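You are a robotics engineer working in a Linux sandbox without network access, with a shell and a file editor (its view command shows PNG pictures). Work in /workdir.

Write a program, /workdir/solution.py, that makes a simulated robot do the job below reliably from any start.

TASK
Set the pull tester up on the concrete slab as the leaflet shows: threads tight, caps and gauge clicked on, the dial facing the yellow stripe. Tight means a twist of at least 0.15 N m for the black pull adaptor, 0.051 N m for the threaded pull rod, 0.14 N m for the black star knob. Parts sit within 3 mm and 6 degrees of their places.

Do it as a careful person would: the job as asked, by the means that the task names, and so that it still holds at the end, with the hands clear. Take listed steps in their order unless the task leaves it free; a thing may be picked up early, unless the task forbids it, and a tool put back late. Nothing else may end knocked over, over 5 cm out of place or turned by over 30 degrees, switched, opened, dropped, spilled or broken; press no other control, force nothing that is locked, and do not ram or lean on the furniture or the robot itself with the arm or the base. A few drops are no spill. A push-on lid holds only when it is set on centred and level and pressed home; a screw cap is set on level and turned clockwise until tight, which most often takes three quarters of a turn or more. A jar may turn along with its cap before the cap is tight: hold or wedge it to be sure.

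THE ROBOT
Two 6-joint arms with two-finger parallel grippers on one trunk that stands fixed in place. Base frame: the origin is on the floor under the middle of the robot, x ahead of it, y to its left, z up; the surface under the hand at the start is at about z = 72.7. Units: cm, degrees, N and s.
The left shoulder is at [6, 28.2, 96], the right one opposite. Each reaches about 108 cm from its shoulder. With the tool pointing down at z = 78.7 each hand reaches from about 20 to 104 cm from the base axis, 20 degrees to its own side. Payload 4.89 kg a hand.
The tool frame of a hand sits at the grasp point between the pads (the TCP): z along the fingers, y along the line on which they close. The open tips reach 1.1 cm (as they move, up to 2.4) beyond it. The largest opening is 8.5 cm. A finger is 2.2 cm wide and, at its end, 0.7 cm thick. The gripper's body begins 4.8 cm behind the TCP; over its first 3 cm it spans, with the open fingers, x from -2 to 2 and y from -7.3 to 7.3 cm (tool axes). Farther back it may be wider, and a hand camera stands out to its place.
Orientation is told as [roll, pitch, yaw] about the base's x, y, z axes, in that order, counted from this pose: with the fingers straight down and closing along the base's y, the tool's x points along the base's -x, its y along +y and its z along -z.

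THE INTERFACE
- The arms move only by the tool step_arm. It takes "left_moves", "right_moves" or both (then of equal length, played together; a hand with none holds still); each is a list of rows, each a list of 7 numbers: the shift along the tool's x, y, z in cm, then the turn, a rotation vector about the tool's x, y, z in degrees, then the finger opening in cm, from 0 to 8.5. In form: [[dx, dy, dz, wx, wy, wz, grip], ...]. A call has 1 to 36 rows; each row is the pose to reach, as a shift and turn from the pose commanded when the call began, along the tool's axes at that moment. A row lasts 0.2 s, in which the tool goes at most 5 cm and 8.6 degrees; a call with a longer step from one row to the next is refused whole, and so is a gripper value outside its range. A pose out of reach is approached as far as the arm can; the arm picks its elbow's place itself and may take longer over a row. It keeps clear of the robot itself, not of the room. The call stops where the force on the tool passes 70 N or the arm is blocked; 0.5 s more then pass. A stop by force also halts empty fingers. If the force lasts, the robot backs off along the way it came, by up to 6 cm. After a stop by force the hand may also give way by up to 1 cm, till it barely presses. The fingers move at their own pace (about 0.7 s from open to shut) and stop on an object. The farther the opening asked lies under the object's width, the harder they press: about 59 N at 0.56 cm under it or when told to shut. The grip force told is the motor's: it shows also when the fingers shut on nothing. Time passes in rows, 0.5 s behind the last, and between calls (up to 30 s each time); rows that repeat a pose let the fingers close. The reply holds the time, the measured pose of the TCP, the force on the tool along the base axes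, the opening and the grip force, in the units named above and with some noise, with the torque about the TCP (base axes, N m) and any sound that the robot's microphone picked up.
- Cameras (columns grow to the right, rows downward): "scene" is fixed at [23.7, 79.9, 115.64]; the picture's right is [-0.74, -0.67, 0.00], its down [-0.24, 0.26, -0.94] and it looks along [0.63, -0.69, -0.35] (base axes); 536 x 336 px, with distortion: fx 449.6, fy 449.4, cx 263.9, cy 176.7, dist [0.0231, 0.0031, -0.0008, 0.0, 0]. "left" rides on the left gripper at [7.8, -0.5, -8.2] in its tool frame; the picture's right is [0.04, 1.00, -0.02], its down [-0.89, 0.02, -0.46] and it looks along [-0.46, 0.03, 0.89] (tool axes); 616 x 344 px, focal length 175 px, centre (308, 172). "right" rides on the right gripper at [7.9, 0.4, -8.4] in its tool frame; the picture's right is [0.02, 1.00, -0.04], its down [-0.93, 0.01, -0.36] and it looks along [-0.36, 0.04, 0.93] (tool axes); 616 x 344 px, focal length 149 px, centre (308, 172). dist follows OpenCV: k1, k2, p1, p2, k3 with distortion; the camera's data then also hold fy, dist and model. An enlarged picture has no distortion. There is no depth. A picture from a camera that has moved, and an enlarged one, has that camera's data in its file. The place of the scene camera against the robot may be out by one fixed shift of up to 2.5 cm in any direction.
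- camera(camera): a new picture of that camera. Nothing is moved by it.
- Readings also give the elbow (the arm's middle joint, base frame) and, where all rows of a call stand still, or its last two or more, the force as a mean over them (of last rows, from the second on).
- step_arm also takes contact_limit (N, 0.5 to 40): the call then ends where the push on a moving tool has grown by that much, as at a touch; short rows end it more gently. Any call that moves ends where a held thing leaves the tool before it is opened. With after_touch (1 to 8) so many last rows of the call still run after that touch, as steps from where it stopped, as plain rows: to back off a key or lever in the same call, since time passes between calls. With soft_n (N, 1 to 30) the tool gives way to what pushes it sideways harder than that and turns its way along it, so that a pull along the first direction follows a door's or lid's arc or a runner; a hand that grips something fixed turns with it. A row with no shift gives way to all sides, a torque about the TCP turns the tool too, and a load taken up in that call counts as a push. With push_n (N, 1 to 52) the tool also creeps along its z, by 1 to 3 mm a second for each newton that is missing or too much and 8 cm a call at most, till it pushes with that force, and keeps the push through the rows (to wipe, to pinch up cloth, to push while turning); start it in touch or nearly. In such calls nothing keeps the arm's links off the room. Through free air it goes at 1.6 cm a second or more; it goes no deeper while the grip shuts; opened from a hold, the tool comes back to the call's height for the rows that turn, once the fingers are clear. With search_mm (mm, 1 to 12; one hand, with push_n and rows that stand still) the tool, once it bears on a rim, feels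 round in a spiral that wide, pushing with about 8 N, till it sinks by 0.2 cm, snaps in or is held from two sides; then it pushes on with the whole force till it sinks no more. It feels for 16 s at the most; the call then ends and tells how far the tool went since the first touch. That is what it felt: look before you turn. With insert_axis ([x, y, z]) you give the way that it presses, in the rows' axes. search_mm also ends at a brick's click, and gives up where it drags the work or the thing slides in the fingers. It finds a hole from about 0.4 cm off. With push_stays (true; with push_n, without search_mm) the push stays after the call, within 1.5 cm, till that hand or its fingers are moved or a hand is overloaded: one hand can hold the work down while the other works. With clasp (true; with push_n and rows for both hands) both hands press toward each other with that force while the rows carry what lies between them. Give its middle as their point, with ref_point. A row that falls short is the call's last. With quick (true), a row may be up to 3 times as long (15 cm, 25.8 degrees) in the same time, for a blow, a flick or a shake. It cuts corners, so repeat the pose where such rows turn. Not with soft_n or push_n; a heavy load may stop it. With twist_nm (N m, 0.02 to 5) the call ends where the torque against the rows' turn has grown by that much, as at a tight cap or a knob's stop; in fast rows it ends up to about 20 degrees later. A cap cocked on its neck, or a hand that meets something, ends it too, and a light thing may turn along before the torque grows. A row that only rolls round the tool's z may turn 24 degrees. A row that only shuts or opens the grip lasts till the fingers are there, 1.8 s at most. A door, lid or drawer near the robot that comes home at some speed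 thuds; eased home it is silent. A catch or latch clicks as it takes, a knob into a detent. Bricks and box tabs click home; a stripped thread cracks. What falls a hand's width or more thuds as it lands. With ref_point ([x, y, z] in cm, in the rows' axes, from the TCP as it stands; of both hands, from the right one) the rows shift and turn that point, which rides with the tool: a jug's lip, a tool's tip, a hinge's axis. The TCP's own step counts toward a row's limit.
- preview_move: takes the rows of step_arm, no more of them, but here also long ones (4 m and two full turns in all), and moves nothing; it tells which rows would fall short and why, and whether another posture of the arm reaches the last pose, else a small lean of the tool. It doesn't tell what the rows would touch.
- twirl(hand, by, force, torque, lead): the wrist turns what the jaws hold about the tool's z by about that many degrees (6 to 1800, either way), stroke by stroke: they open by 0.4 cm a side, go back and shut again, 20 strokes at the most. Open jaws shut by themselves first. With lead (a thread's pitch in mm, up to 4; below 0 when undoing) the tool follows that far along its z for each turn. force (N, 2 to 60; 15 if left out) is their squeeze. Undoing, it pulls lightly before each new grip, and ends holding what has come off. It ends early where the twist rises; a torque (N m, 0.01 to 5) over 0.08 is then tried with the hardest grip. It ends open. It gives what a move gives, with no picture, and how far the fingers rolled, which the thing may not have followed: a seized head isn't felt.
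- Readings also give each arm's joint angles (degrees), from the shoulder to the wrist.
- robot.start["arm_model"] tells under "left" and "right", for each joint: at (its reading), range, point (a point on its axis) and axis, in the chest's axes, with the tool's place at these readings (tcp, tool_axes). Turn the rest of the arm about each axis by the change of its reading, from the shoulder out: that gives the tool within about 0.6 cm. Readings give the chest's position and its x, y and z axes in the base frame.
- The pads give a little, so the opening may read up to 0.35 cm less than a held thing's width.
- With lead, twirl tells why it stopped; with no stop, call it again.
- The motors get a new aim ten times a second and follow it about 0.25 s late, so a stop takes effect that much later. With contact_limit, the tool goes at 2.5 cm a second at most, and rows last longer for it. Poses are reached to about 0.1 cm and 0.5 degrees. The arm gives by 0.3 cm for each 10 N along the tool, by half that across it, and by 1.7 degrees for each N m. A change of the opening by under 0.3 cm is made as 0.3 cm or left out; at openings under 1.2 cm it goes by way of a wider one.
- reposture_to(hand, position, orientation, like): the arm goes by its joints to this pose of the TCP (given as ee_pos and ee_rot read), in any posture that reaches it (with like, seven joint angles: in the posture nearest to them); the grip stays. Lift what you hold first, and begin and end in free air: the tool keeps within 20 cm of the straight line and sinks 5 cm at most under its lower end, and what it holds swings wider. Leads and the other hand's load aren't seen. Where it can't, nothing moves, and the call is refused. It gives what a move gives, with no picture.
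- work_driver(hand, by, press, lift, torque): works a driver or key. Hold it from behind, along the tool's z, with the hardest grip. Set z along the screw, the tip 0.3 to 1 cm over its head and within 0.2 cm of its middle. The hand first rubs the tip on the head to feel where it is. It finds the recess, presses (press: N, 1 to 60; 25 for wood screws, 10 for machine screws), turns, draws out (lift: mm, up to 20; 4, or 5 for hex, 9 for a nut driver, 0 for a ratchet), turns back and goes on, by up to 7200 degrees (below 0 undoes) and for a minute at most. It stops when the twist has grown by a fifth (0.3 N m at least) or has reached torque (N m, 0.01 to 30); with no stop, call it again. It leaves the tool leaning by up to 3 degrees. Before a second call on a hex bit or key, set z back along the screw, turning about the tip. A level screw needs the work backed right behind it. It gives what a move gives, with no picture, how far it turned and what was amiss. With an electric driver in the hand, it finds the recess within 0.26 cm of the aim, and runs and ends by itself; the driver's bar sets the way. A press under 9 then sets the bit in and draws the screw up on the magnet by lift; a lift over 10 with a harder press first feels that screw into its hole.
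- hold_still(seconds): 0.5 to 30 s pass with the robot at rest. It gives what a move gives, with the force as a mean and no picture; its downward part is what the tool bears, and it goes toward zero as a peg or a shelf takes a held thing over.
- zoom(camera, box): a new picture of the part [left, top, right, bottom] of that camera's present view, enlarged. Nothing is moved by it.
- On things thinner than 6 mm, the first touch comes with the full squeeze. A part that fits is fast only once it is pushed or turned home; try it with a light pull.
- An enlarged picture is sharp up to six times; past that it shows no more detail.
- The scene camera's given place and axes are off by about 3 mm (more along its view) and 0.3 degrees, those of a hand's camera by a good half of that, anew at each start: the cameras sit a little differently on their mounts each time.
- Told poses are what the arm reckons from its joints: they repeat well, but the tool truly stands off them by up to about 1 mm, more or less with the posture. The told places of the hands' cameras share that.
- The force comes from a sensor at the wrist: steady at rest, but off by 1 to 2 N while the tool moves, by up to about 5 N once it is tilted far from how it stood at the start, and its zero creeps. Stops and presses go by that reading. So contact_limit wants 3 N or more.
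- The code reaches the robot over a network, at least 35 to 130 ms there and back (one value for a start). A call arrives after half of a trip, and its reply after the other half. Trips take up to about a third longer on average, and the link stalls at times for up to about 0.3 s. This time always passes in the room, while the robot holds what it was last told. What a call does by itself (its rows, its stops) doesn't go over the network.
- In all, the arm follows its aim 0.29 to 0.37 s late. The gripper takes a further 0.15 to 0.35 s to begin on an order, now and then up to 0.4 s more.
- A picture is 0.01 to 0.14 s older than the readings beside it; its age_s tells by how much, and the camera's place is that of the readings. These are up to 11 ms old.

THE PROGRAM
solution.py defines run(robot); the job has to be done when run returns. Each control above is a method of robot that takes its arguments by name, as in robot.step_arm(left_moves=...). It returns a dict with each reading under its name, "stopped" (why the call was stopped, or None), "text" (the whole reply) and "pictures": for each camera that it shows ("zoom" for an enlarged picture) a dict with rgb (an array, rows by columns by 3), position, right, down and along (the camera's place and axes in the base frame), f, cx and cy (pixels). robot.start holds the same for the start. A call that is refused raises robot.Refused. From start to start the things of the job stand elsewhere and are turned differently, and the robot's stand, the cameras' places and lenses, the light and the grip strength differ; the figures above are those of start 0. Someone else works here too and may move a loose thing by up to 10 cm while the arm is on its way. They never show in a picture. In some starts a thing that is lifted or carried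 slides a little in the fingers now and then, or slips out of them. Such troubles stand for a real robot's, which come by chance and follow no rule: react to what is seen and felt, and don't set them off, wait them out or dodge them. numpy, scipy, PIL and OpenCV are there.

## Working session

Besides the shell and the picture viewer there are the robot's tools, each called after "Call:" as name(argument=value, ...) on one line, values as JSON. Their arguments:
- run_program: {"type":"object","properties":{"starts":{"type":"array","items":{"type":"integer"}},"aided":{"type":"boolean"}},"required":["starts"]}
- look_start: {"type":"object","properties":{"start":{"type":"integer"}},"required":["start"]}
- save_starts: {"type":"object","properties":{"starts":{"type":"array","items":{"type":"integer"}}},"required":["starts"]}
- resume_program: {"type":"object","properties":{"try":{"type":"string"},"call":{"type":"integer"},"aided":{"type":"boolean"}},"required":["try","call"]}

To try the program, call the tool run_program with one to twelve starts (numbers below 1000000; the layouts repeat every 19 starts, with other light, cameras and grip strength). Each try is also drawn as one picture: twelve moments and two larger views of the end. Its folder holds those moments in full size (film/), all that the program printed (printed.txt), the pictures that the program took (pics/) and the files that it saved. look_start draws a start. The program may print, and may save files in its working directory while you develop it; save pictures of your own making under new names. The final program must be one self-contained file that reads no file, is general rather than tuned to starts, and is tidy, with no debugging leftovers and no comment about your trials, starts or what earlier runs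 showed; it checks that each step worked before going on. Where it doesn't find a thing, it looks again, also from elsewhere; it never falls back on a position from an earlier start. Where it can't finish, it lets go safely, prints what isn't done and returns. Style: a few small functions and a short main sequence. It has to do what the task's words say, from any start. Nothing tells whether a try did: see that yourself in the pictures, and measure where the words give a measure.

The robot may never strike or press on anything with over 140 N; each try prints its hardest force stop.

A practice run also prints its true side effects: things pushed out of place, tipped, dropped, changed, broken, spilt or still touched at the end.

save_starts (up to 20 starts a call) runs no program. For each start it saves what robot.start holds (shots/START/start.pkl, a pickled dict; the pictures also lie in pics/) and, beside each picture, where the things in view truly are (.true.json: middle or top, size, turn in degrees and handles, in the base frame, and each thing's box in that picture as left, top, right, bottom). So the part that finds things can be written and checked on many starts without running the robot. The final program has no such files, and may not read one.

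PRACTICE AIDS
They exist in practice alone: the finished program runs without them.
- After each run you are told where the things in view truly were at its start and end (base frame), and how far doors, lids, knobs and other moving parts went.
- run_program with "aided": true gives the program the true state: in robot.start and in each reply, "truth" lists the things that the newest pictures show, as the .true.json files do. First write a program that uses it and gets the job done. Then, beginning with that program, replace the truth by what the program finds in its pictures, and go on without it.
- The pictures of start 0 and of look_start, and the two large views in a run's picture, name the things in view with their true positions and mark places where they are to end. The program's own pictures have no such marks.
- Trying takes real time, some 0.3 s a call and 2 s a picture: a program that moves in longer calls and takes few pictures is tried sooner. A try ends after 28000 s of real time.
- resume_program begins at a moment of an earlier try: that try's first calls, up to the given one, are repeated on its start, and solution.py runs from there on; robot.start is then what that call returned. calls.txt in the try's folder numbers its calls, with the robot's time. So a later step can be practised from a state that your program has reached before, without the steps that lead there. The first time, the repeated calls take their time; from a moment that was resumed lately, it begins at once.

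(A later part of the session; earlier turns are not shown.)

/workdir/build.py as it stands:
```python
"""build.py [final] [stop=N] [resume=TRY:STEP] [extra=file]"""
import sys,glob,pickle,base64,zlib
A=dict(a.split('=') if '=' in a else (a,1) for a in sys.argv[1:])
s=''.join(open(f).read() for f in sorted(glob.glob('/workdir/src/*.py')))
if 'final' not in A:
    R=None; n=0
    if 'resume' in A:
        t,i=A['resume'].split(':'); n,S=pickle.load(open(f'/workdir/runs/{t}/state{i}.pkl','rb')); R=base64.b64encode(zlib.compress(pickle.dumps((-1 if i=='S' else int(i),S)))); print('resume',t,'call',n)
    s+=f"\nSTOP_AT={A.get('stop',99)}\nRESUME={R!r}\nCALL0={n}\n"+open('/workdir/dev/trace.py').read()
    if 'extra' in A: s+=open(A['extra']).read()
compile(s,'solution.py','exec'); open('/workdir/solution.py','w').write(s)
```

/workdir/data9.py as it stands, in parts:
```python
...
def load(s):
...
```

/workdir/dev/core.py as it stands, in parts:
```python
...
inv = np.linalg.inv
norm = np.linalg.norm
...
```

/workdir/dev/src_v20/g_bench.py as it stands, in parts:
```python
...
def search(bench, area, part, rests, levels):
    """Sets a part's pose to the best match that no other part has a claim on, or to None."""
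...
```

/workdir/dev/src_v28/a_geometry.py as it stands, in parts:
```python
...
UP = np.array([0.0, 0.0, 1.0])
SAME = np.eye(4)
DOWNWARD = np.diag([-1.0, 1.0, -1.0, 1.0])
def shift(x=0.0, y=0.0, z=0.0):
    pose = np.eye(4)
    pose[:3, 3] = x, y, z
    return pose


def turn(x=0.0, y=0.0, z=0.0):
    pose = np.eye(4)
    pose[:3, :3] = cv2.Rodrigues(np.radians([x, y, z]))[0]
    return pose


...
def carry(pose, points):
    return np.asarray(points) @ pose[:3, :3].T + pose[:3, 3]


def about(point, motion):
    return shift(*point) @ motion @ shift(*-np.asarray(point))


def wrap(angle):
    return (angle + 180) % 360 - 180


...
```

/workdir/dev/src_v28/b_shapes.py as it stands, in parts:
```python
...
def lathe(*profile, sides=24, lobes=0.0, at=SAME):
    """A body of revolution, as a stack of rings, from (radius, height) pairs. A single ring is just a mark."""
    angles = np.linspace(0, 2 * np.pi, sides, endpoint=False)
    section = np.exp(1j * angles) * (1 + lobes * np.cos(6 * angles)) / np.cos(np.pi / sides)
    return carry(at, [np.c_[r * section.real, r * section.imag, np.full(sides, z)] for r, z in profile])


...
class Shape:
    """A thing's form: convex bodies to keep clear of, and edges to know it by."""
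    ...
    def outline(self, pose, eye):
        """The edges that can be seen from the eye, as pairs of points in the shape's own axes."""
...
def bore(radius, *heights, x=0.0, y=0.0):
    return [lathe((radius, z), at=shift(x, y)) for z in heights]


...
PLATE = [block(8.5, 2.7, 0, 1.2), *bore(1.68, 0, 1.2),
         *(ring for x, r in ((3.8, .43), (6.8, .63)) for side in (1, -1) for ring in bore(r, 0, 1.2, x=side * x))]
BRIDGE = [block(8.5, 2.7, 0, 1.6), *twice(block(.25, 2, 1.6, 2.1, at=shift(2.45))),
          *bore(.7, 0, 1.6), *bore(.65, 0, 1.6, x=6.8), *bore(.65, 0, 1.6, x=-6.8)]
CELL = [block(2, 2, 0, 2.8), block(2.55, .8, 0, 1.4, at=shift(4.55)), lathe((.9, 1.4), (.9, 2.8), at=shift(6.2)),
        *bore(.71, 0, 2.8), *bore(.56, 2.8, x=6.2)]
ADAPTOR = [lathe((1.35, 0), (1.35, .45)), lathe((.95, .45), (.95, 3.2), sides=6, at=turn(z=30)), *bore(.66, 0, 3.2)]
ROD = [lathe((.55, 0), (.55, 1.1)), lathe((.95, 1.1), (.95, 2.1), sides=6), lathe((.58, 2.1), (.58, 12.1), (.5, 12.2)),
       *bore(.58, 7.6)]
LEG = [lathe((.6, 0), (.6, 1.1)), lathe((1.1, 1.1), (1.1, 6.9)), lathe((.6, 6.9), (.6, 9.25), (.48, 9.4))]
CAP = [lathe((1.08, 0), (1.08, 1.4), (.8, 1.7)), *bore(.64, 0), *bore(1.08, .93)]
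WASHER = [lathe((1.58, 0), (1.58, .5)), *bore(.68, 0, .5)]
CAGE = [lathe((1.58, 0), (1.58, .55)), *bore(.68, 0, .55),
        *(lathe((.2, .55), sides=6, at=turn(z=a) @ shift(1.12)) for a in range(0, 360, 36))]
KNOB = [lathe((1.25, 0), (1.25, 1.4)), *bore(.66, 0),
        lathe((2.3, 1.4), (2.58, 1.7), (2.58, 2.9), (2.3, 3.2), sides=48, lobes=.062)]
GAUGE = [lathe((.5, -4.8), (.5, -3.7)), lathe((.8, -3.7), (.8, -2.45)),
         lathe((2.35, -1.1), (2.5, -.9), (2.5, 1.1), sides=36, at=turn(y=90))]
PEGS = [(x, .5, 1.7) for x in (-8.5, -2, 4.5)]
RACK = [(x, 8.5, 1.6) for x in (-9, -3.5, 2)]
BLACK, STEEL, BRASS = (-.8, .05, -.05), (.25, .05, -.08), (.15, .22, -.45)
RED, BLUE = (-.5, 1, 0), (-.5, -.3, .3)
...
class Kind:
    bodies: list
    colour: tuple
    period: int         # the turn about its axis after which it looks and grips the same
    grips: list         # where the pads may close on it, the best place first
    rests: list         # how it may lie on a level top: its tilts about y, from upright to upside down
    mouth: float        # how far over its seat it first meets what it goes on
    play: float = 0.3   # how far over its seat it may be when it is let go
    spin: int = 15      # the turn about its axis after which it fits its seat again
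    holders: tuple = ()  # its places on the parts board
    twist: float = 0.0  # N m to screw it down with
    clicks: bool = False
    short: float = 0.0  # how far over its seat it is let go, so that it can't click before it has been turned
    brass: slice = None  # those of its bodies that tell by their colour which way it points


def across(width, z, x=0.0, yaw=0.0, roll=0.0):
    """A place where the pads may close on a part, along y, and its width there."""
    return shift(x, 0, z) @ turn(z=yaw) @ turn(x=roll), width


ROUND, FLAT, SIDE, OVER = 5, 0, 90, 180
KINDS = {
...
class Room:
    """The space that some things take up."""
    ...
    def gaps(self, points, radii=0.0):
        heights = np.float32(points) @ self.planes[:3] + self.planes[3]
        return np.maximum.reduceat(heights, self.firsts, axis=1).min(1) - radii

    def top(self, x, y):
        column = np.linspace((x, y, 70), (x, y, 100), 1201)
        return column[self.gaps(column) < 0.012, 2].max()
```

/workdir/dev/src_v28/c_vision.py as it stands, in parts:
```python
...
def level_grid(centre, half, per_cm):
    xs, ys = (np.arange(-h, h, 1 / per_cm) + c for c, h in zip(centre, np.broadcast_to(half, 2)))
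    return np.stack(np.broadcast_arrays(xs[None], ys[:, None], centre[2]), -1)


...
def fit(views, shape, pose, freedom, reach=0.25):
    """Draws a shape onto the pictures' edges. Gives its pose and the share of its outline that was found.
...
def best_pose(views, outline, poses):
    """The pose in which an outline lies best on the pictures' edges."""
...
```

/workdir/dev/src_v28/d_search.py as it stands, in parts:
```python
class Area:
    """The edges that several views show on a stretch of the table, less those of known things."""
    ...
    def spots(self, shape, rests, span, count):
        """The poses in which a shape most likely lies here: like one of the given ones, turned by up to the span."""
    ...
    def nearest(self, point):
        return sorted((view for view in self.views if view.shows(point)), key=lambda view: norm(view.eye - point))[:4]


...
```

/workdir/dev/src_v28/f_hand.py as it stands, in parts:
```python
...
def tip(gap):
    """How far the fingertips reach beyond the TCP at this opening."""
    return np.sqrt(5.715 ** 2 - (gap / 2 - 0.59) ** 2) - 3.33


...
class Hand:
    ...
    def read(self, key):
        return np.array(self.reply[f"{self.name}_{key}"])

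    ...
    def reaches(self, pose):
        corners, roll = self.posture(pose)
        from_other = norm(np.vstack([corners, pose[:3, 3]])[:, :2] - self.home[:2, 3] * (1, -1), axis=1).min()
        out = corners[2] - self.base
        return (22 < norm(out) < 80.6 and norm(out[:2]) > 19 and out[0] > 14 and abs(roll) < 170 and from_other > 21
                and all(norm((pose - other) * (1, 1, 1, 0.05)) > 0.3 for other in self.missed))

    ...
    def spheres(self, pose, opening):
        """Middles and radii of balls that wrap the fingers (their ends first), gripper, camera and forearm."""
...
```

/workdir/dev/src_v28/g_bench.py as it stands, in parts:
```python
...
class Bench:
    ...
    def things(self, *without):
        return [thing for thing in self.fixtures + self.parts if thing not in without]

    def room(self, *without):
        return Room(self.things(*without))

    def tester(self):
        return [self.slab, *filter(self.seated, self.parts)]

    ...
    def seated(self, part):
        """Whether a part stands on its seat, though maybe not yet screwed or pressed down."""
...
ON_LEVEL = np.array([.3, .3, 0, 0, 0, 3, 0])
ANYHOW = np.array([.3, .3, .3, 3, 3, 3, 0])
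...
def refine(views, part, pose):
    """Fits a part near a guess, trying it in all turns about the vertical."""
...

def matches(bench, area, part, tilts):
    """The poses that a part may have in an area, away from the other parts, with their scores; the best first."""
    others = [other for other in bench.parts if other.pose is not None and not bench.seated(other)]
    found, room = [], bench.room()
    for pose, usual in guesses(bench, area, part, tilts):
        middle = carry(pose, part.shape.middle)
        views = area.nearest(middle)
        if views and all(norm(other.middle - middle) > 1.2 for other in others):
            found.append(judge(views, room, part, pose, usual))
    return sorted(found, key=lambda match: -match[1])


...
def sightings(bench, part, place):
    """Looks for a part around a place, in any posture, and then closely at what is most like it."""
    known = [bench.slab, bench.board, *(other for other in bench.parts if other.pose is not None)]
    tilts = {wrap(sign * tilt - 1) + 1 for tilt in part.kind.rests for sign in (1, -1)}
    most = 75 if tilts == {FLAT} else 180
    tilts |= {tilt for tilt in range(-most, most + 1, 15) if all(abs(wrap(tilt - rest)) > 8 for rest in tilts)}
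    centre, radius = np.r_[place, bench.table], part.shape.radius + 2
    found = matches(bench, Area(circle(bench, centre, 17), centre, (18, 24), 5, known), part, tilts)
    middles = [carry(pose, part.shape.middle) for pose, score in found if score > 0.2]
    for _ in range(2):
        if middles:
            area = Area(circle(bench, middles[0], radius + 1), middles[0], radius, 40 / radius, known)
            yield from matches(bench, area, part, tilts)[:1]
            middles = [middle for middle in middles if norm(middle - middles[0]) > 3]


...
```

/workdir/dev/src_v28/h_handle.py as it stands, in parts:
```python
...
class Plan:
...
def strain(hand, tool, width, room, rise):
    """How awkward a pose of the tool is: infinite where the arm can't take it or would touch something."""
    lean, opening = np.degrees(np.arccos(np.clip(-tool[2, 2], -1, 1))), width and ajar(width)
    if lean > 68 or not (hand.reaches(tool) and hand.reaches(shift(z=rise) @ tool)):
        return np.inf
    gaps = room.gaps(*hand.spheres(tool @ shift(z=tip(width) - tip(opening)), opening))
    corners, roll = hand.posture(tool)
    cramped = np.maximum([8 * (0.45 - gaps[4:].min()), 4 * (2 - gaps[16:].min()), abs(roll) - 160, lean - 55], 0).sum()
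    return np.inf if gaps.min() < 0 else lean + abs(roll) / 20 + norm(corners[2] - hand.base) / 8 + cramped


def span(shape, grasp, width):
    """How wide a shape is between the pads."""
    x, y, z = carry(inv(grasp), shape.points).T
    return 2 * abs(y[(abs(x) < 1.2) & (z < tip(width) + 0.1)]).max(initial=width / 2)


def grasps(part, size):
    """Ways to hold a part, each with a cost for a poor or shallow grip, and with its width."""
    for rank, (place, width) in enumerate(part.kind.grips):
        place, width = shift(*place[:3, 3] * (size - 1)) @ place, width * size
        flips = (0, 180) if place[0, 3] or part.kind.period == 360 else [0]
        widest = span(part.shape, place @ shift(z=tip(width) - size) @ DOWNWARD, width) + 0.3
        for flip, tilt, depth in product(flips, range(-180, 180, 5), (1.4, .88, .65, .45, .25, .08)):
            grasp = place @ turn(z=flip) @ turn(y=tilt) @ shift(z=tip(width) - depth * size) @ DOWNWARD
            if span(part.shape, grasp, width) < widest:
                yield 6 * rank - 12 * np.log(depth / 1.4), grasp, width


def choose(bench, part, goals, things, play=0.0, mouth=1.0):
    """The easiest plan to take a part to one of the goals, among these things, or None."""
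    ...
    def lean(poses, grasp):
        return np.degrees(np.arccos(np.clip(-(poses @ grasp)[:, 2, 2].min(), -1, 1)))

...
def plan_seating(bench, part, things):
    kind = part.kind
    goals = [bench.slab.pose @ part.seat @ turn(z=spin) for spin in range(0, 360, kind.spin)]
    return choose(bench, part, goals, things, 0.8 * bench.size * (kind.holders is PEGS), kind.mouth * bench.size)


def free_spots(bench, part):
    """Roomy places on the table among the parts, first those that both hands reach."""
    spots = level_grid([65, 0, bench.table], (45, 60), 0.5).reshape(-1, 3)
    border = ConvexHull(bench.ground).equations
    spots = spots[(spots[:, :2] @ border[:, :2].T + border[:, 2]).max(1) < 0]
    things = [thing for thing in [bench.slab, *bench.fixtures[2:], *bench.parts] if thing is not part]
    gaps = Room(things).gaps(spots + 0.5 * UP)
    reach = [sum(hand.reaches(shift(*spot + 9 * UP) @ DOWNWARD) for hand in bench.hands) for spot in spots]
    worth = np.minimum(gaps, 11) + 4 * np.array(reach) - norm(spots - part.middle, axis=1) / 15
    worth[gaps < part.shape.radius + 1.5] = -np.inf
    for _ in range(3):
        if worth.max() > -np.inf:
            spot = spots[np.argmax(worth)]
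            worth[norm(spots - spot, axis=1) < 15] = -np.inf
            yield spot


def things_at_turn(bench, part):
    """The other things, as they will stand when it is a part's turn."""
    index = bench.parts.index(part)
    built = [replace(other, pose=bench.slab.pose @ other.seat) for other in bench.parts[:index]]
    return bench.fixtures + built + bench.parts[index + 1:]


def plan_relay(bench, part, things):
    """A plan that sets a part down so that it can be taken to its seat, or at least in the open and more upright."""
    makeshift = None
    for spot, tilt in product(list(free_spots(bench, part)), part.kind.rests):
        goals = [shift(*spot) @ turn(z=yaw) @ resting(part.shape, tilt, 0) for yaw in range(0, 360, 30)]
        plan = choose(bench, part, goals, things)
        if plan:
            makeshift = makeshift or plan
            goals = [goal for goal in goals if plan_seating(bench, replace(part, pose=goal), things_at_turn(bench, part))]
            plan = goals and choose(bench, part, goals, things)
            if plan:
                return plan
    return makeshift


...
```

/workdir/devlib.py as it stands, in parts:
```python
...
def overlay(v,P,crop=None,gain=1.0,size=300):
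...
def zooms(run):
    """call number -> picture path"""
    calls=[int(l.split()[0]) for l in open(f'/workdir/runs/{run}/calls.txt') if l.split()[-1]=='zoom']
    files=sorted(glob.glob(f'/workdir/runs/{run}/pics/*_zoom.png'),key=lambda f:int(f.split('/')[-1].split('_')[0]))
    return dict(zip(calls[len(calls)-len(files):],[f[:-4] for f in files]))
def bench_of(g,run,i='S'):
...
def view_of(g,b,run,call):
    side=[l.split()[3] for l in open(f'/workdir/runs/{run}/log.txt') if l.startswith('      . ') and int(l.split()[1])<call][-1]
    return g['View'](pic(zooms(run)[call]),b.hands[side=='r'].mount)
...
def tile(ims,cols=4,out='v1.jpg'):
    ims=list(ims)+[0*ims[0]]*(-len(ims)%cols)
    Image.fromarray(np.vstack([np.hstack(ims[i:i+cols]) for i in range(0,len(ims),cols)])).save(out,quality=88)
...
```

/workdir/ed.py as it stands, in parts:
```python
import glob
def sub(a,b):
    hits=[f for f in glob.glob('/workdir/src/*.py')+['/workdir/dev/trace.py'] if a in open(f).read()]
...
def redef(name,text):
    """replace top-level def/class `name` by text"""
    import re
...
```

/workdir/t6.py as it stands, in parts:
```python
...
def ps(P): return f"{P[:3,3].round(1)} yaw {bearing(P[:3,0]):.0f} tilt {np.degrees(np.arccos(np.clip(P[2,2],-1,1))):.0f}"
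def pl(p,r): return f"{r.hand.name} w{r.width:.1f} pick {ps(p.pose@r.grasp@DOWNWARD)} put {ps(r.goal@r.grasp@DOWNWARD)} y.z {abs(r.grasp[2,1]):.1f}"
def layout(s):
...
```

View /workdir/v1.jpg

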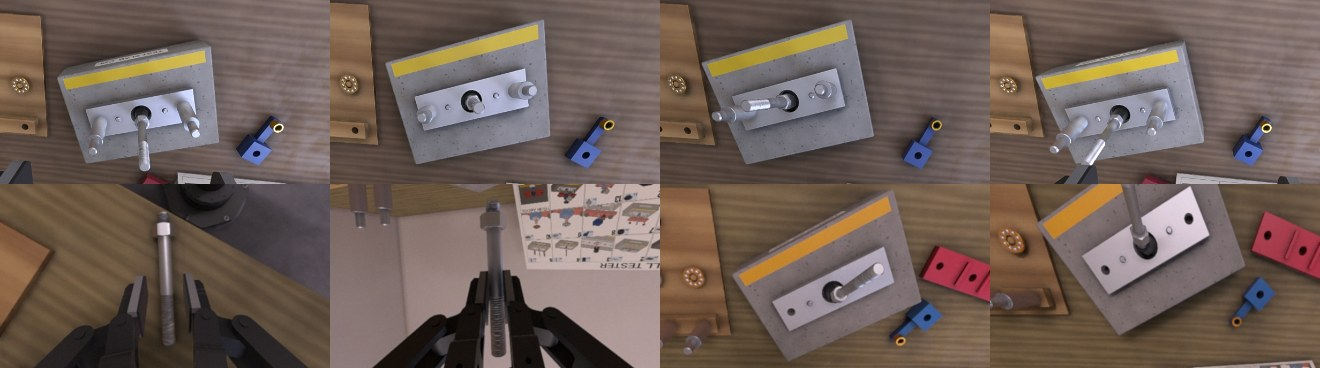

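```bash
cd /workdir && cat > e32.py <<'E'
from ed import *
import re
s=open('src/b_shapes.py').read(); i=s.index('ROUND, FLAT, SIDE, OVER'); j=s.index('SEATS = ')
s=s[:i]+'''ROUND, FLAT, SIDE, OVER = 5, SAME, turn(y=90), turn(y=180)
KINDS = {
    "foot plate": Kind(PLATE, STEEL, 180, [across(5.4, .6, x) for x in (0, 4, 7)], [FLAT], 1.6, spin=180),
    "adaptor": Kind(ADAPTOR, BLACK, 60, [across(1.9, 2.2, yaw=30), across(2.1, 2.2)], [FLAT, turn(y=98), OVER],
                    1.3, 1.12, twist=0.32),
    "pull rod": Kind(ROD, STEEL, ROUND, [across(1.16, z) for z in (10.3, 6.5, 3.6)], [turn(y=92)],
                     1.4, 1.7, holders=RACK, twist=0.13),
    "leg": Kind(LEG, STEEL, ROUND, [across(2.2, 5.4), across(2.2, 3.2), across(1.2, 8.4), across(1.2, -.2)], [SIDE],
                1.1, holders=RACK),
    "bridge": Kind(BRIDGE, RED, 180, [across(5.4, .8, x) for x in (3.5, 6, 0)], [FLAT, SIDE, OVER], 7.3, spin=180),
    "cap": Kind(CAP, BLACK, ROUND, [across(2.2, .8)], [FLAT, SIDE, OVER], .9, .5, clicks=True),
    "load cell": Kind(CELL, BLUE, 360, [across(4, 1.6), *(across(4, 2, y=y, yaw=90) for y in (1.3, -1.3))],
                      [FLAT, inv(SIDE), OVER, turn(x=90), turn(x=-90)], 5.7, spin=360),
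    "washer": Kind(WASHER, STEEL, ROUND, [across(3.2, .25)], [FLAT], 2.9, 1.35, holders=PEGS),
    "ball cage": Kind(CAGE, BRASS, 36, [across(3.2, .25)], [FLAT], 2.4, 1.5, holders=PEGS),
    "star knob": Kind(KNOB, BLACK, 60, [across(4.75, 2.3, yaw=30)], [FLAT, turn(y=52), SIDE, OVER], 1.5, 1.9, twist=0.32),
    "gauge": Kind(GAUGE, STEEL, 360, [across(5, -.3), *(across(5, 0, roll=roll) for roll in (35, -35, 60, -60)),
                                      across(7.3, -1.15, roll=90)],
                  [SIDE, inv(SIDE)], 1.1, .5, clicks=True, short=0.3, brass=slice(2)),
}
'''+s[j:]
open('src/b_shapes.py','w').write(s)
sub("# how it may lie on a level top: its tilts about y, from upright to upside down","# the postures in which it may lie on a level top, the usual one first")
sub("def across(width, z, x=0.0, yaw","def across(width, z, x=0.0, y=0.0, yaw")
sub("return shift(x, 0, z) @ turn(z=yaw)","return shift(x, y, z) @ turn(z=yaw)")
sub("lathe((.95, 1.1), (.95, 2.1), sides=6), lathe((.58, 2.1), (.58, 12.1), (.5, 12.2)),\n       *bore","lathe((.95, 1.1), (.95, 2.1), sides=6, at=turn(z=30)),\n       lathe((.58, 2.1), (.58, 12.1), (.5, 12.2)), *bore")
redef('resting','''
def resting(shape, posture, z):
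    """The pose of a shape in a posture, with its middle over the origin and its lowest point at this height."""
    pose = posture @ shift(*-shape.middle)
    return shift(z=z - carry(pose, shape.points)[:, 2].min()) @ pose


def fallen_postures(kind):
    """The postures in which a part rests on a level top, and then those in which it may lean on something."""
    most = 180 if len(kind.rests) > 1 else 75
    leans = [turn(y=tilt) @ kind.rests[0] for tilt in range(-most, most + 1, 15)]
    return kind.rests + [lean for lean in leans if all(norm(lean - rest) > 0.2 for rest in kind.rests)
                         and (kind.period == 360 or lean[0, 2] > 0)]
''')
redef('guesses','''
def guesses(bench, area, part, postures):
    """Poses in which a part might be, each with whether it would rest there in the usual way."""
    kind, shape, seat = part.kind, part.shape, bench.slab.pose @ part.seat
    for place in kind.holders:
        yield bench.board.pose @ shift(*np.multiply(place, bench.size)), True
    if len(postures) > 1:
        for rise in np.linspace(0, kind.play * bench.size, 5 if kind.twist else 1):
            yield seat @ shift(z=rise), True
        foot = shape.points[:, 2].min() * UP
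        cocked = [seat @ shift(z=rise * kind.mouth) @ about(foot, turn(x, y))
                  for rise in (.5, .8) for x, y in product(range(-40, 41, 2), repeat=2)]
        for view in area.nearest(seat[:3, 3]):
            yield best_pose([view], shape.outline(seat, view.eye), cocked), False
    floor = bench.room(*(other for other in bench.parts if not bench.seated(other)))
    tops = [carry(thing.pose, thing.shape.bodies[0][-1, 0])[2]
            for thing in [bench.board, *bench.tester()] if thing.shape.bodies[0].shape[1] == 4]
    for rank, posture in enumerate(postures):
        usual, rests = rank < len(kind.rests), [resting(shape, posture, z) for z in (bench.table, *tops)]
        for pose in area.spots(shape, rests, kind.period if abs(posture[2, 2]) > 0.999 else 360, 4 if usual else 1):
            if len(postures) > 1:
                yield pose, False
            if usual:
                points = carry(pose, shape.points)
                yield shift(z=floor.top(*points.mean(0)[:2]) - points[:, 2].min()) @ pose, True
''')
sub("def matches(bench, area, part, tilts):","def matches(bench, area, part, postures):")
sub("in guesses(bench, area, part, tilts):","in guesses(bench, area, part, postures):")
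sub('''    tilts = {wrap(sign * tilt - 1) + 1 for tilt in part.kind.rests for sign in (1, -1)}
    most = 75 if tilts == {FLAT} else 180
    tilts |= {tilt for tilt in range(-most, most + 1, 15) if all(abs(wrap(tilt - rest)) > 8 for rest in tilts)}
    centre, radius = np.r_[place, bench.table], part.shape.radius + 2
''','''    centre, radius, postures = np.r_[place, bench.table], part.shape.radius + 2, fallen_postures(part.kind)
''')
sub("5, known), part, tilts)","5, known), part, postures)")
sub("matches(bench, area, part, tilts)[:1]","matches(bench, area, part, postures)[:1]")
sub("for spot, tilt in product(","for spot, posture in product(")
sub("resting(part.shape, tilt, 0)","resting(part.shape, posture, 0)")
sub("border[:, 2]).max(1) < 0]","border[:, 2]).max(1) < min(0, 4 - part.shape.radius)]")
sub('''    gaps = room.gaps(*hand.spheres(tool @ shift(z=tip(width) - tip(opening)), opening))
    corners, roll = hand.posture(tool)
''','''    middles, radii = hand.spheres(tool @ shift(z=tip(width) - tip(opening)), opening)
    if any(room.gaps(middles + height * UP, radii).min() < 0 for height in np.arange(0, rise, 1.5)):
        return np.inf
    gaps, (corners, roll) = room.gaps(middles, radii), hand.posture(tool)
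''')
sub("    return np.inf if gaps.min() < 0 else lean + abs","    return lean + abs")
E
python3 e32.py && python3 build.py && cat > t28.py <<'E'
"""random fallen poses -> planner chain. usage: t28.py seed count [partindex...]"""
from t6 import *
rng=np.random.default_rng(int(sys.argv[1])); res={}; fails=[]
parts=list(map(int,sys.argv[3:])) or [0,1,2,3,5,6,8,9,12,13]; t0=time.time()
for n in range(int(sys.argv[2])):
    if time.time()-t0>480: break
    s=int(rng.choice([k for k in range(19) if k!=11])); b=layout(s); i=parts[n%len(parts)]; p=b.parts[i]; a=p.middle
    for o in b.parts[:i]: o.pose=b.slab.pose@o.seat
    p.pose=None; room=b.room(); k=rng.integers(len(p.kind.rests))
    while 1:
        xy=a[:2]+(b.slab.pose[:2,3]-a[:2])*np.clip(rng.uniform(-.2,1.4),0,1)+rng.normal(0,6,2); z=room.top(*xy)
        P=shift(*xy)@turn(z=rng.uniform(0,360))@resting(p.shape,p.kind.rests[k],z); pts=carry(P,p.shape.points); low=pts[pts[:,2]<z+.05]
        if room.gaps(pts).min()>-.03 and np.mean(room.gaps(low)<.1)>.7: break
    p.pose=P; t=time.time(); out='F'
    for m in range(5):
        if plan_seating(b,p,b.things(p)): out=str(m); break
        r=plan_relay(b,p,b.things(p))
        if not r: out='F'+str(m); break
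        p.pose=r.goal
    if out[0]=='F': fails.append((s,i,P)); out+=f'(h{z-b.table:.0f} gap{Room([t for t in b.things(p) if t is not b.fixtures[1]]).gaps(pts).min():.1f})'
    res.setdefault((i,p.name,int(k)),[]).append(out+('!%d'%(time.time()-t) if time.time()-t>20 else ''))
pickle.dump(fails,open(f'fails{sys.argv[1]}.pkl','wb'))
print('; '.join(f"{k[1]}{k[2]}: {' '.join(v)}" for k,v in sorted(res.items())))
E
(OMP_NUM_THREADS=1 timeout 570 python3 t28.py 1 150 > o1.txt 2>&1 &  OMP_NUM_THREADS=1 timeout 570 python3 t28.py 2 150 > o2.txt 2>&1; wait); cat o1.txt o2.txt
```

```text
foot plate0: 0 0 0 0 0 0 0 0 0 0 0 0 0 0 0; adaptor0: 0 0 0 0 0 0 0 0; adaptor1: 0 0 1 0; adaptor2: 1 F0(h0 gap2.6) F0(h0 gap0.1); pull rod0: 1 0 1 1 0 0 0 0 1 1 1 0 F0(h0 gap0.6) F0(h0 gap0.8) 0; leg0: 0 0 0 F0(h0 gap0.1) 0 0 0 0 0 0 0 1 0 0 0; bridge0: 0 0 0 0 0 0; bridge1: 0 0 0 0; bridge2: F0(h-0 gap4.3) 1 F0(h0 gap1.8) F0(h0 gap0.4) 1; cap0: 0 F0(h6 gap-0.0) 0; cap1: 0 0 0 0 1 0 F0(h-0 gap0.4) 1; cap2: 1 2 2 1; load cell0: 0 0 0; load cell1: 0 F0(h0 gap4.3); load cell2: F(h-0 gap1.0) 1 1 1 F0(h6 gap0.0); load cell3: 1 0 0; load cell4: 0 0; washer0: F0(h6 gap-0.0) 0 0 0 F0(h1 gap-0.0) 0 0 F0(h6 gap-0.0) F0(h6 gap0.0) 0 0 0 0 0 0; star knob0: 0 0 0 0 0 0; star knob1: 0 F0(h6 gap-0.0) F0(h6 gap0.0) 0 0 0; star knob2: 0 1 0; gauge0: 0 1 1 0 0 0; gauge1: 0 F0(h-0 gap8.9) 0 1 1 1 0 0 0
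foot plate0: 0 0 0 0 0 0 0 0 0 0 0 0 F0(h0 gap0.5) 0 0; adaptor0: 0 0 0 0 0; adaptor1: F0(h6 gap-0.0) 0 1; adaptor2: F0(h6 gap-0.0) F0(h0 gap0.1) 1 1 F0(h-0 gap8.3) 1 1; pull rod0: 0 0 0 0 F0(h-0 gap0.8) 0 0 0 0 F0(h-0 gap0.8) 0 0 0 0 0; leg0: 0 1 0 0 0 0 0 0 0 1 0 0 0 0 0; bridge0: 0 0 0 0 0 0; bridge1: 0 0 0; bridge2: F0(h-0 gap3.7) F0(h-0 gap6.2) F0(h0 gap10.4) 1 1 1; cap0: 0 0 0 0 0 0; cap1: 0 0 1 0; cap2: F0(h-0 gap0.9) F(h0 gap0.6)!21 1 F(h0 gap0.9)!20 1; load cell0: 0 0 0; load cell1: 0 1 1; load cell2: F0(h6 gap-0.0) 1; load cell3: 1 0 0 F0(h6 gap-0.0); load cell4: 0 0 0; washer0: 0 0 F0(h1 gap-0.0) F0(h6 gap-0.0) F0(h6 gap0.0) 0 0 0 1 0 F0(h6 gap-0.0) F0(h6 gap-0.0) 0 1 0; star knob0: 0 0; star knob1: 0 0 0 0 0 0 0; star knob3: 1 1 1 1 1 1; gauge0: F0(h-0 gap7.5) 1 0 1 1 0 0; gauge1: 0 F0(h0 gap0.9) 0 1 1 0 1 1
```

```bash
cd /workdir && cat > t29.py <<'E'
"""diagnose fails of t28"""
from t6 import *
for seed in sys.argv[1:]:
  for s,i,P in pickle.load(open(f'fails{seed}.pkl','rb')):
    b=layout(s); p=b.parts[i]
    for o in b.parts[:i]: o.pose=b.slab.pose@o.seat
    p.pose=P; pts=carry(P,p.shape.points); names=['slab','table','board','leaf','wall','wall']+[o.name.split()[-1] for o in b.parts if o is not p]
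    if len(b.fixtures)==4: del names[4:6]
    near=sorted((round(float(Room([t]).gaps(pts+.3*UP).min()),1),n) for t,n in zip(b.things(p),names) if n!='table' and t.pose is not None)[:2]
    mid=p.middle; ns=len(list(free_spots(b,p))); out='F'; t=time.time()
    for m in range(5):
        if plan_seating(b,p,b.things(p)): out=str(m); break
        r=plan_relay(b,p,b.things(p))
        if not r: out='F'+str(m); break
        p.pose=r.goal
    if out[0]=='F': print(s,p.name.split()[-1],'t%d'%np.degrees(np.arccos(P[2,2].clip(-1,1))),mid[:2].round().astype(int),*[f'{n}{d}' for d,n in near],f'sp{ns}',out,f'{time.time()-t:.0f}s',end='; ',flush=True)
E
(OMP_NUM_THREADS=1 timeout 570 python3 t29.py 1 > o1.txt 2>&1 &  OMP_NUM_THREADS=1 timeout 570 python3 t29.py 2 > o2.txt 2>&1; wait); cat o1.txt o2.txt
```

```text
9 bridge t180 [84 34] cell4.3 slab4.9 sp0 F0 0s; 6 washer t0 [60  6] slab0.3 plate1.5 sp3 F0 3s; 9 cell t180 [82 24] slab1.0 plate6.0 sp1 F 14s; 0 gauge t90 [107 -11] board8.9 slab11.2 sp3 F0 3s; 13 leg t90 [88 11] slab0.1 gauge2.6 sp3 F0 6s; 13 cap t0 [80  3] plate0.0 slab0.3 sp3 F0 4s; 17 washer t0 [ 59 -18] board-0.0 cage3.6 sp3 F0 3s; 3 adaptor t180 [79  1] leaf2.6 slab5.4 sp3 F0 1s; 6 bridge t180 [63 30] cell1.8 slab5.1 sp0 F0 0s; 2 cell t90 [83 15] slab4.3 leaf5.1 sp3 F0 3s; 1 knob t52 [58  0] plate0.1 slab0.3 sp3 F0 2s; 3 bridge t180 [52 36] cell0.4 slab10.2 sp0 F0 0s; 9 washer t0 [90  3] plate-0.0 slab0.3 sp3 F0 3s; 8 knob t52 [68  5] slab0.3 plate1.3 sp3 F0 3s; 8 washer t0 [70  6] plate0.2 slab0.3 sp3 F0 3s; 1 adaptor t180 [68 -6] leaf0.3 slab1.2 sp3 F0 1s; 3 rod t92 [ 56 -38] board0.6 washer7.0 sp2 F0 2s; 3 rod t92 [53  0] slab0.8 cap1.4 sp2 F0 3s; 4 cap t90 [ 61 -10] slab0.4 board3.9 sp3 F0 2s; 8 cell t180 [63 -2] slab0.3 plate1.2 sp3 F0 4s; 4 adaptor t180 [70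  2] plate0.1 slab0.3 sp3 F0 1s; 5 bridge t180 [69 31] cell3.7 slab4.0 sp0 F0 0s; 13 gauge t90 [90  7] slab0.9 leaf3.2 sp3 F0 4s; 13 adaptor t180 [ 95 -18] cap0.1 board12.6 sp3 F0 1s; 0 bridge t179 [82 58] leaf6.2 cell20.4 sp0 F0 0s; 12 washer t0 [ 35 -34] board0.3 gauge5.9 sp3 F0 3s; 4 gauge t90 [106  -6] wall7.5 leaf12.2 sp3 F0 3s; 1 adaptor t98 [ 54 -10] plate0.3 slab0.3 sp3 F0 1s; 6 washer t0 [70 15] slab0.3 plate0.4 sp3 F0 3s; 0 rod t92 [ 98 -31] board0.9 leg9.7 sp1 F0 2s; 0 cap t180 [103   5] cap0.9 slab8.0 sp3 F0 4s; 17 washer t0 [59 15] slab0.3 plate1.1 sp3 F0 3s; 8 bridge t180 [77 33] slab10.4 leaf13.3 sp0 F0 0s; 3 cap t180 [49  7] slab0.6 cap4.1 sp3 F 21s; 4 cell t180 [72 14] slab0.3 plate3.3 sp3 F0 4s; 5 adaptor t179 [ 90 -21] board8.3 cap9.3 sp3 F0 1s; 12 rod t92 [57  1] slab0.8 cap1.5 sp0 F0 1s; 3 cap t179 [50  5] slab0.9 cap2.3 sp3 F 21s; 9 washer t0 [94 -4] slab0.3 plate3.4 sp3 F0 3s; 16 washer t0 [71 11] slab0.3 plate0.9 sp3 F0 3s; 3 plate t0 [52 21] slab0.5 cell5.8 sp0 F0 0s; 0 cell t90 [93  4] slab0.3 plate2.8 sp3 F0 4s; 
```

```bash
cd /workdir && cat > e33.py <<'E'
from ed import *
redef('free_spots','''
def free_places(bench, part):
    """Sets of poses in which a part could rest on the table among the others, first where both hands reach it."""
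    def leeway(points):
        outside = (points[:, :2] @ border[:, :2].T + border[:, 2]).max(1)
        return np.minimum(room.gaps(points + 0.5 * UP), 7 - 2 * outside)

    border = ConvexHull(bench.ground).equations
    room = Room(thing for thing in [bench.slab, *bench.fixtures[2:], *bench.parts] if thing is not part)
    spots = level_grid([65, 0, bench.table], (45, 60), 0.5).reshape(-1, 3)
    spots = spots[leeway(spots) > 5]
    reach = [sum(hand.reaches(shift(*spot + 9 * UP) @ DOWNWARD) for hand in bench.hands) for spot in spots]
    worth = np.minimum(leeway(spots), 11) + 4 * np.array(reach) - norm(spots - part.middle, axis=1) / 15
    spots, chosen = spots[np.argsort(-worth)], []
    while len(spots) and len(chosen) < 3:
        chosen.append(spots[0])
        spots = spots[norm(spots - spots[0], axis=1) > 15]
    for posture, spot in product(part.kind.rests, chosen):
        poses = [shift(*spot) @ turn(z=yaw) @ resting(part.shape, posture, 0) for yaw in range(0, 360, 30)]
        yield [pose for pose in poses if leeway(carry(pose, part.shape.points[::8])).min() > 1.5]
''')
redef('plan_relay','''
def plan_relay(bench, part, things):
    """A plan that sets a part down so that it can be taken to its seat, or at least in the open and more upright."""
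    makeshift, later = None, things_at_turn(bench, part)
    for goals in free_places(bench, part):
        plan = goals and choose(bench, part, goals, things)
        if plan:
            makeshift = makeshift or plan
            goals = [goal for goal in goals if plan_seating(bench, replace(part, pose=goal), later)]
            plan = goals and choose(bench, part, goals, things)
            if plan:
                return plan
    return makeshift
''')
sub("[across(1.9, 2.2, yaw=30), across(2.1, 2.2)], [FLAT, turn(y=98), OVER],\n                    1.3,","[across(1.9, 2.2, yaw=30), across(2.1, 2.2), across(2.7, .2)],\n                    [FLAT, turn(y=98), OVER], 1.3,")
sub('''        for flip, tilt, depth in product(flips, range(-180, 180, 5), (1.4, .88, .65, .45, .25, .08)):
            grasp = place @ turn(z=flip) @ turn(y=tilt) @ shift(z=tip(width) - depth * size) @ DOWNWARD
            if span(part.shape, grasp, width) < widest:
                yield 6 * rank - 12 * np.log(depth / 1.4), grasp, width
''','''        on_pad = [*product([0], (1.4, .88, .65, .45, .25, .08)), *product((-.7, .7), (.65, .12))]
        for flip, tilt, (aside, depth) in product(flips, range(-180, 180, 5), on_pad):
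            grasp = place @ turn(z=flip) @ turn(y=tilt) @ shift(aside, 0, tip(width) - depth * size) @ DOWNWARD
            if span(part.shape, grasp, width) < widest:
                yield 6 * rank + 60 * abs(aside) - 12 * np.log(depth / 1.4), grasp, width
''')
E
python3 e33.py && python3 build.py && sed -i 's/ns=len(list(free_spots(b,p)))/ns=sum(map(bool,free_places(b,p)))/' t29.py && (OMP_NUM_THREADS=1 timeout 570 python3 t29.py 1 > o1.txt 2>&1 &  OMP_NUM_THREADS=1 timeout 570 python3 t29.py 2 > o2.txt 2>&1; wait); cat o1.txt o2.txt
```

```text
6 washer t0 [60  6] slab0.3 plate1.5 sp3 F0 6s; 9 cell t180 [82 24] slab1.0 plate6.0 sp15 F 42s; 0 gauge t90 [107 -11] board8.9 slab11.2 sp6 F0 5s; 13 leg t90 [88 11] slab0.1 gauge2.6 sp3 F0 10s; 2 cell t90 [83 15] slab4.3 leaf5.1 sp15 F0 5s; 1 knob t52 [58  0] plate0.1 slab0.3 sp12 F0 4s; 9 washer t0 [90  3] plate-0.0 slab0.3 sp3 F0 4s; 8 knob t52 [68  5] slab0.3 plate1.3 sp12 F0 5s; 8 washer t0 [70  6] plate0.2 slab0.3 sp3 F0 5s; 3 rod t92 [ 56 -38] board0.6 washer7.0 sp3 F0 6s; 3 rod t92 [53  0] slab0.8 cap1.4 sp3 F0 9s; 4 cap t90 [ 61 -10] slab0.4 board3.9 sp9 F0 5s; 13 gauge t90 [90  7] slab0.9 leaf3.2 sp6 F0 6s; 4 gauge t90 [106  -6] wall7.5 leaf12.2 sp6 F0 5s; 0 cap t180 [103   5] cap0.9 slab8.0 sp9 F0 8s; 17 washer t0 [59 15] slab0.3 plate1.1 sp3 F0 5s; 12 rod t92 [57  1] slab0.8 cap1.5 sp1 F0 4s; 9 washer t0 [94 -4] slab0.3 plate3.4 sp3 F0 5s; 16 washer t0 [71 11] slab0.3 plate0.9 sp3 F0 5s; 3 plate t0 [52 21] slab0.5 cell5.8 sp2 F0 2s; 
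```

```bash
cd /workdir && python3 - <<'E'
from ed import *
sub("Kind(CELL, BLUE, 360, [across(4, 1.6), *(across(4, 2, y=y, yaw=90) for y in (1.3, -1.3))],","Kind(CELL, BLUE, 360,\n                      [across(4, 1.6), across(4, 2, y=1.3, yaw=90), across(4, 2, y=-1.3, yaw=90), across(1.6, .7, 3.7)],")
E
cat > t30.py <<'E'
from t6 import *
for s,i,P in pickle.load(open('fails1.pkl','rb')):
    if (s,i) not in((9,8),(2,8)): continue
    b=layout(s); p=b.parts[i]
    for o in b.parts[:i]: o.pose=b.slab.pose@o.seat
    p.pose=P
    for m in range(4):
        r=plan_seating(b,p,b.things(p))
        if r: print(s,'seat',pl(p,r)); break
        r=plan_relay(b,p,b.things(p))
        if not r: break
        print(s,pl(p,r),'->',ps(r.goal)); p.pose=r.goal
E
python3 t30.py | sed -E 's/ +/ /g'
sed -e 's/k=rng.integers(len(p.kind.rests))/k=0/; s/xy=a\[:2\].*; z=room/xy=a[:2]+rng.uniform(4,10)*unit(rng.normal(0,1,2)); z=room/; s/\[0,1,2,3,5,6,8,9,12,13\]/[0,1,5,6,7,8,12,13]/; s/if room.gaps(pts).min()>-.03 and/if z<b.table+.2 and Room([t for t in b.things(p) if t is not b.fixtures[1]]).gaps(pts).min()>1 and/' t28.py > t31.py; (OMP_NUM_THREADS=1 timeout 520 python3 t31.py 3 120 > o1.txt 2>&1 &  OMP_NUM_THREADS=1 timeout 520 python3 t31.py 4 120 > o2.txt 2>&1; wait); cat o1.txt o2.txt
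```

```text
9 left w4.3 pick [79.8 25.3 75.1] yaw -29 tilt 0 put [77.3 30. 75.1] yaw 0 tilt 0 y.z 0.0 -> [77.3 30. 75.6] yaw -0 tilt 180
9 left w1.7 pick [81.7 30. 75.6] yaw -0 tilt 30 put [78.5 30. 79.2] yaw 0 tilt 60 y.z 0.0 -> [78.5 30. 74.8] yaw 180 tilt 90
9 seat left w4.3 pick [81.2 30. 76.4] yaw -0 tilt 30 put [82.6 5.7 91. ] yaw 14 tilt 60 y.z 0.0
2 seat left w1.7 pick [82.5 15.5 80.9] yaw -55 tilt 25 put [62.1 8.3 89.4] yaw 25 tilt 65 y.z 0.0
foot plate0: 0 0 0 0 0 0 0 0 0 0 0 0 0 0 0; adaptor0: 0 0 0 0 0 0 0 0 0 0 0 0 0 0 0; bridge0: 0 0 0 0 0 0 0 0 0 0 0 0 0 0 0; cap0: 0 0 0 0 0 0 0 0 0 0 0 0 0 0 0; cap0: 0 0 0 0 0 F0(h-0 gap3.9) 0 0 0 0 0 0 0 0 0; load cell0: 0 0 0 0 0 0 0 0 0 0 0 0 0 0 0; star knob0: 0 0 0 0 0 0 0 0 0 0 0 0 0 0 0; gauge0: 0 1 0 0 1 0 1 1 0 1 1 1 0 0 0
foot plate0: 0 0 0 0 0 0 0 0 0 0 0 0 0 0 0; adaptor0: 0 0 0 0 0 0 0 0 0 0 0 0 0 0 0; bridge0: 0 0 0 0 0 0 0 0 0 0 0 0 0 0 0; cap0: 0 0 0 0 0 0 0 0 0 0 0 0 0 0 0; cap0: 0 0 F0(h-0 gap3.7) 0 0 0 0 0 0 0 0 0 F0(h-0 gap8.9) 0 0; load cell0: 0 0 0 0 0 0 0 0 0 0 0 0 0 0 0; star knob0: 0 0 0 0 0 0 0 0 0 0 0 0 0 0 0; gauge0: 0 F0(h0 gap1.4) 1 0 1 0 0 F0(h-0 gap9.5) 0 0 1 0 0 0 1
```

```bash
cd /workdir && grep -l 'drops()' t*.py | xargs ls -t | head -3; cat $(grep -l 'drops()' t*.py | xargs ls -t | head -1) | cut -c1-260
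cat > t32.py <<'E'
from t6 import *
import re
def find(run,i,after,point,close=None):
    b=bench_of(g,run,i); p=b.parts[i]; p.pose=None; z=[c for c in sorted(zooms(run)) if c<=after][-4:]; t=time.time()
    known=[b.slab,b.board,*(o for o in b.parts if o.pose is not None)]; V=[view_of(g,b,run,c) for c in z]; r=p.shape.radius+2
    f=matches(b,Area(V,np.array(point),r,40/r,known) if close else Area(V,np.r_[point,b.table],(18,24),5,known),p,fallen_postures(p.kind))
    print(run,p.name,*[(round(q,2),carry(P,p.shape.middle).round(1),ps(P).split()[-1]) for P,q in f[:2]],round(time.time()-t),'s')
def calls(run,frm): return [c for c in map(int,re.findall(r'matches \[(\d+)',open(f'runs/{run}/log.txt').read())) if c>frm]
if __name__=='__main__':
    find('028_start21',2,calls('028_start21',443)[0],(67,11))
    c=calls('028_start23',700); print(c[:3]); find('028_start23',8,c[0],(78,25)); find('028_start23',8,c[1],(80,26.7,75.5),1)
    b=bench_of(g,'028_start21',2); p=b.parts[2]; v=view_of(g,b,'028_start21',433)
    P=shift(50.2,4.1)@turn(z=30)@resting(p.shape,p.kind.rests[0],b.table); P,q=refine([v],p,P); T,s=fit([v],p.shape,P,ANYHOW*(1,1,.02,1,1,1,0)); print(ps(P),q,ps(T),s)
    tile([overlay(v,carry(X,p.shape.outline(X,v.eye)[:,0]),1.1,1.5,420) for X in (P,T)],cols=2)
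E
python3 t32.py | sed 's/np.float..//g; s/array//g'
```

```text
t5.py
t4.py
t3.py
import sys; ks=list(map(int,sys.argv[1:])); sys.argv=['',"0"]
from t2 import *
D=drops(); S={**pickle.load(open('spots0.pkl','rb')),**pickle.load(open('spots1.pkl','rb'))}
from collections import defaultdict
C=defaultdict(list)
for k in sorted(S):
    b,p,V,Z=case(D[k]); P,q,n=max(S[k][1],key=lambda e:e[1])
    if norm(carry(P,p.shape.middle)-D[k]['true']['centre'])<.45: C[p.name].append(np.r_[colour(V,p.shape,P),colour(Z,p.shape,P)[0],fit(Z,p.shape,P,ANYHOW/100,.05)[1],fit(V,p.shape,P,ANYHOW/100,.05)[1],q])
    if k in ks: print(k,[(round(q,2),n,int(np.degrees(np.arccos(np.clip(P[2,2],-1,1)))),round(norm(carry(P,p.shape.middle)-D[k]['true']['centre']),1)) for P,q,n in sorted(S[k][1],key=lambda e:-e[1])[:7]].__repr__().replace('np.float64','').replace('np.float32'
for k,v in C.items(): v=np.array(v); print(k,KINDS[k].colour,'\n  ',v.min(0).round(2),'\n  ',v.max(0).round(2))
028_start21 pull rod ((0.42), ([64.3, 11.6, 88.2]), '31') ((0.24), ([63.8, 11.8, 87.8]), '39') 11 s
[724, 734, 745]
028_start23 load cell ((0.64), ([81.6, 27.7, 75.5]), '90') ((0.6), ([81.6, 27.8, 75.4]), '90') 26 s
028_start23 load cell ((0.67), ([81.6, 27.7, 75.5]), '90') ((0.62), ([81.6, 27.7, 75.5]), '90') 17 s
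[44.5  0.8 74.1] yaw -149 tilt 92 0.5104644926899471 [44.6  0.9 74.4] yaw -137 tilt 95 0.5934549045275375
```

View /workdir/v1.jpg

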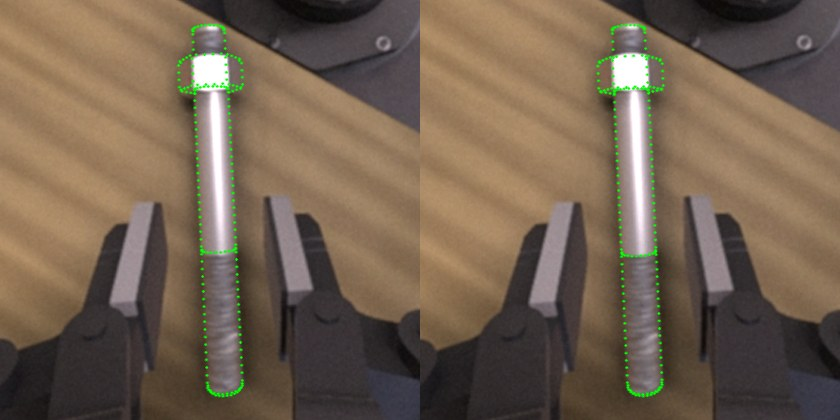

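```bash
cd /workdir && cat > t33.py <<'E'
from t32 import *
b=bench_of(g,'028_start21',2); p=b.parts[2]; v=view_of(g,b,'028_start21',433)
P0=refine([v],p,shift(50.2,4.1)@turn(z=30)@resting(p.shape,p.kind.rests[0],b.table))[0]
z=[c for c in sorted(zooms('028_start21')) if c<=404][-4:]; V=[view_of(g,b,'028_start21',c) for c in z+[409]]
for r in (.72,.76,.8,.85,.9):
  for rs in (.58,.61):
    S=Shape([lathe((rs-.03,0),(rs-.03,1.1)),lathe((r,1.1),(r,2.1),sides=6,at=turn(z=30)),lathe((rs,2.1),(rs,12.1),(.5,12.2)),*bore(rs,7.6)],b.size)
    P,q=fit([v],S,P0,ON_LEVEL); T,s=fit([v],S,P,ANYHOW*(1,1,.02,1,1,1,0)); print(r,rs,round(q,2),round(s,2),ps(T).split()[-1],end='; ')
print(carry(P0,p.shape.middle),b.table)
E
python3 t33.py; grep -h 'inspect \[433' runs/028_start21/log.txt | cut -c40-
```

```text
0.72 0.58 0.5 0.57 95; 0.72 0.61 0.43 0.55 95; 0.76 0.58 0.5 0.58 95; 0.76 0.61 0.43 0.54 95; 0.8 0.58 0.5 0.58 95; 0.8 0.61 0.42 0.54 95; 0.85 0.58 0.5 0.57 95; 0.85 0.61 0.41 0.53 95; 0.9 0.58 0.5 0.58 95; 0.9 0.61 0.41 0.51 95; [50.11   4.117 73.846] 72.97764070884921
q [0.53 0.54 0.46] [44.65  0.93 75.12] yaw -179.1 tilt 98.2 err [0.14 0.11 0.28] true tilt 92
```

```bash
cd /workdir && cat > t33.py <<'E'
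from t32 import *
b=bench_of(g,'028_start21',2); p=b.parts[2]; v=view_of(g,b,'028_start21',433)
P0=refine([v],p,shift(50.2,4.1)@turn(z=30)@resting(p.shape,p.kind.rests[0],b.table))[0]
def S(x):
    a,h0,h1,m,e,rs,r0,rh=x
    return Shape([lathe((r0,a),(r0,h0)),lathe((rh,h0),(rh,h1),sides=6,at=turn(z=30)),lathe((rs,h1),(rs,e-.1),(.5,e)),*bore(rs,m)],b.size)
x=np.array([0,1.1,2.1,7.6,12.2,.58,.55,.95]); A=ANYHOW*(1,1,.02,1,1,1,0)
for k,st in enumerate([.08,.08,.08,.08,.08,.015,.03]):
    o=[]
    for d in (-2,-1,0,1,2):
        y=x.copy(); y[k]+=d*st; s=S(y); P,q=fit([v],s,P0,ON_LEVEL); T,q2=fit([v],s,P,A); o.append(f"{q:.2f}/{q2:.2f}/{ps(T).split()[-1]}")
    print(x[k],*o)
E
python3 t33.py; grep -h 'inspect \[' runs/02[678]*/log.txt | python3 -c "
import sys,re
o=[]
for l in sys.stdin:
    m=re.search(r'\] ([a-z ]+) q \[(.*?)\].* tilt ([\d.]+) err.*true tilt (\d+)(.*)',l)
    if not m or 'old' in m[5]: continue
    q=list(map(float,m[2].split())); t,tt=float(m[3]),int(m[4])
    if abs(t-tt)>1.6 or (t not in(0,90,180,92,98) and q[1]>q[0]): o.append(f'{m[1].split()[-1]} {q[1]-q[0]:+.2f} {t:.0f}/{tt}')
print('; '.join(sorted(o)))"
```

```text
0.0 0.51/0.60/95 0.50/0.60/95 0.51/0.59/95 0.50/0.59/95 0.51/0.61/95
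1.1 0.46/0.57/95 0.50/0.61/95 0.51/0.59/95 0.51/0.57/95 0.49/0.57/95
2.1 0.50/0.53/95 0.50/0.56/95 0.51/0.59/95 0.53/0.58/94 0.53/0.56/94
7.6 0.51/0.55/95 0.51/0.57/96 0.51/0.59/95 0.54/0.58/94 0.53/0.55/94
12.2 0.56/0.55/92 0.54/0.57/93 0.51/0.59/95 0.46/0.60/96 0.46/0.61/98
0.58 0.48/0.56/95 0.51/0.59/95 0.51/0.59/95 0.48/0.56/95 0.42/0.52/95
0.55 0.51/0.59/95 0.51/0.59/95 0.51/0.59/95 0.51/0.60/95 0.51/0.59/95
adaptor +0.01 98/98; adaptor +0.06 1/0; bridge +0.01 90/90; bridge +0.04 0/0; bridge +0.06 1/0; cage +0.03 2/0; cap +0.01 0/0; cell +0.01 180/180; cell +0.01 180/180; cell +0.03 90/90; cell +0.03 90/90; cell +0.07 177/180; cell +0.07 177/180; cell +0.07 89/90; cell +0.10 89/90; gauge +0.01 90/90; gauge +0.02 90/90; gauge +0.02 90/93; gauge +0.04 86/90; gauge +0.04 88/90; gauge +0.04 90/90; gauge +0.05 89/90; gauge +0.05 89/90; gauge +0.05 89/90; gauge +0.06 87/90; gauge +0.08 87/90; gauge +0.08 88/90; gauge +0.08 92/90; gauge +0.09 93/90; knob +0.04 2/0; leg +0.05 0/0; plate +0.04 2/0; plate +0.05 1/0; plate +0.05 1/0; plate +0.10 1/0; rod +0.01 98/92; rod +0.02 94/92; rod +0.03 98/92; rod +0.05 1/0; rod +0.05 98/92; rod +0.07 96/92; rod +0.08 101/99; rod +0.08 98/92; rod +0.12 92/92; rod +0.12 98/92
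```

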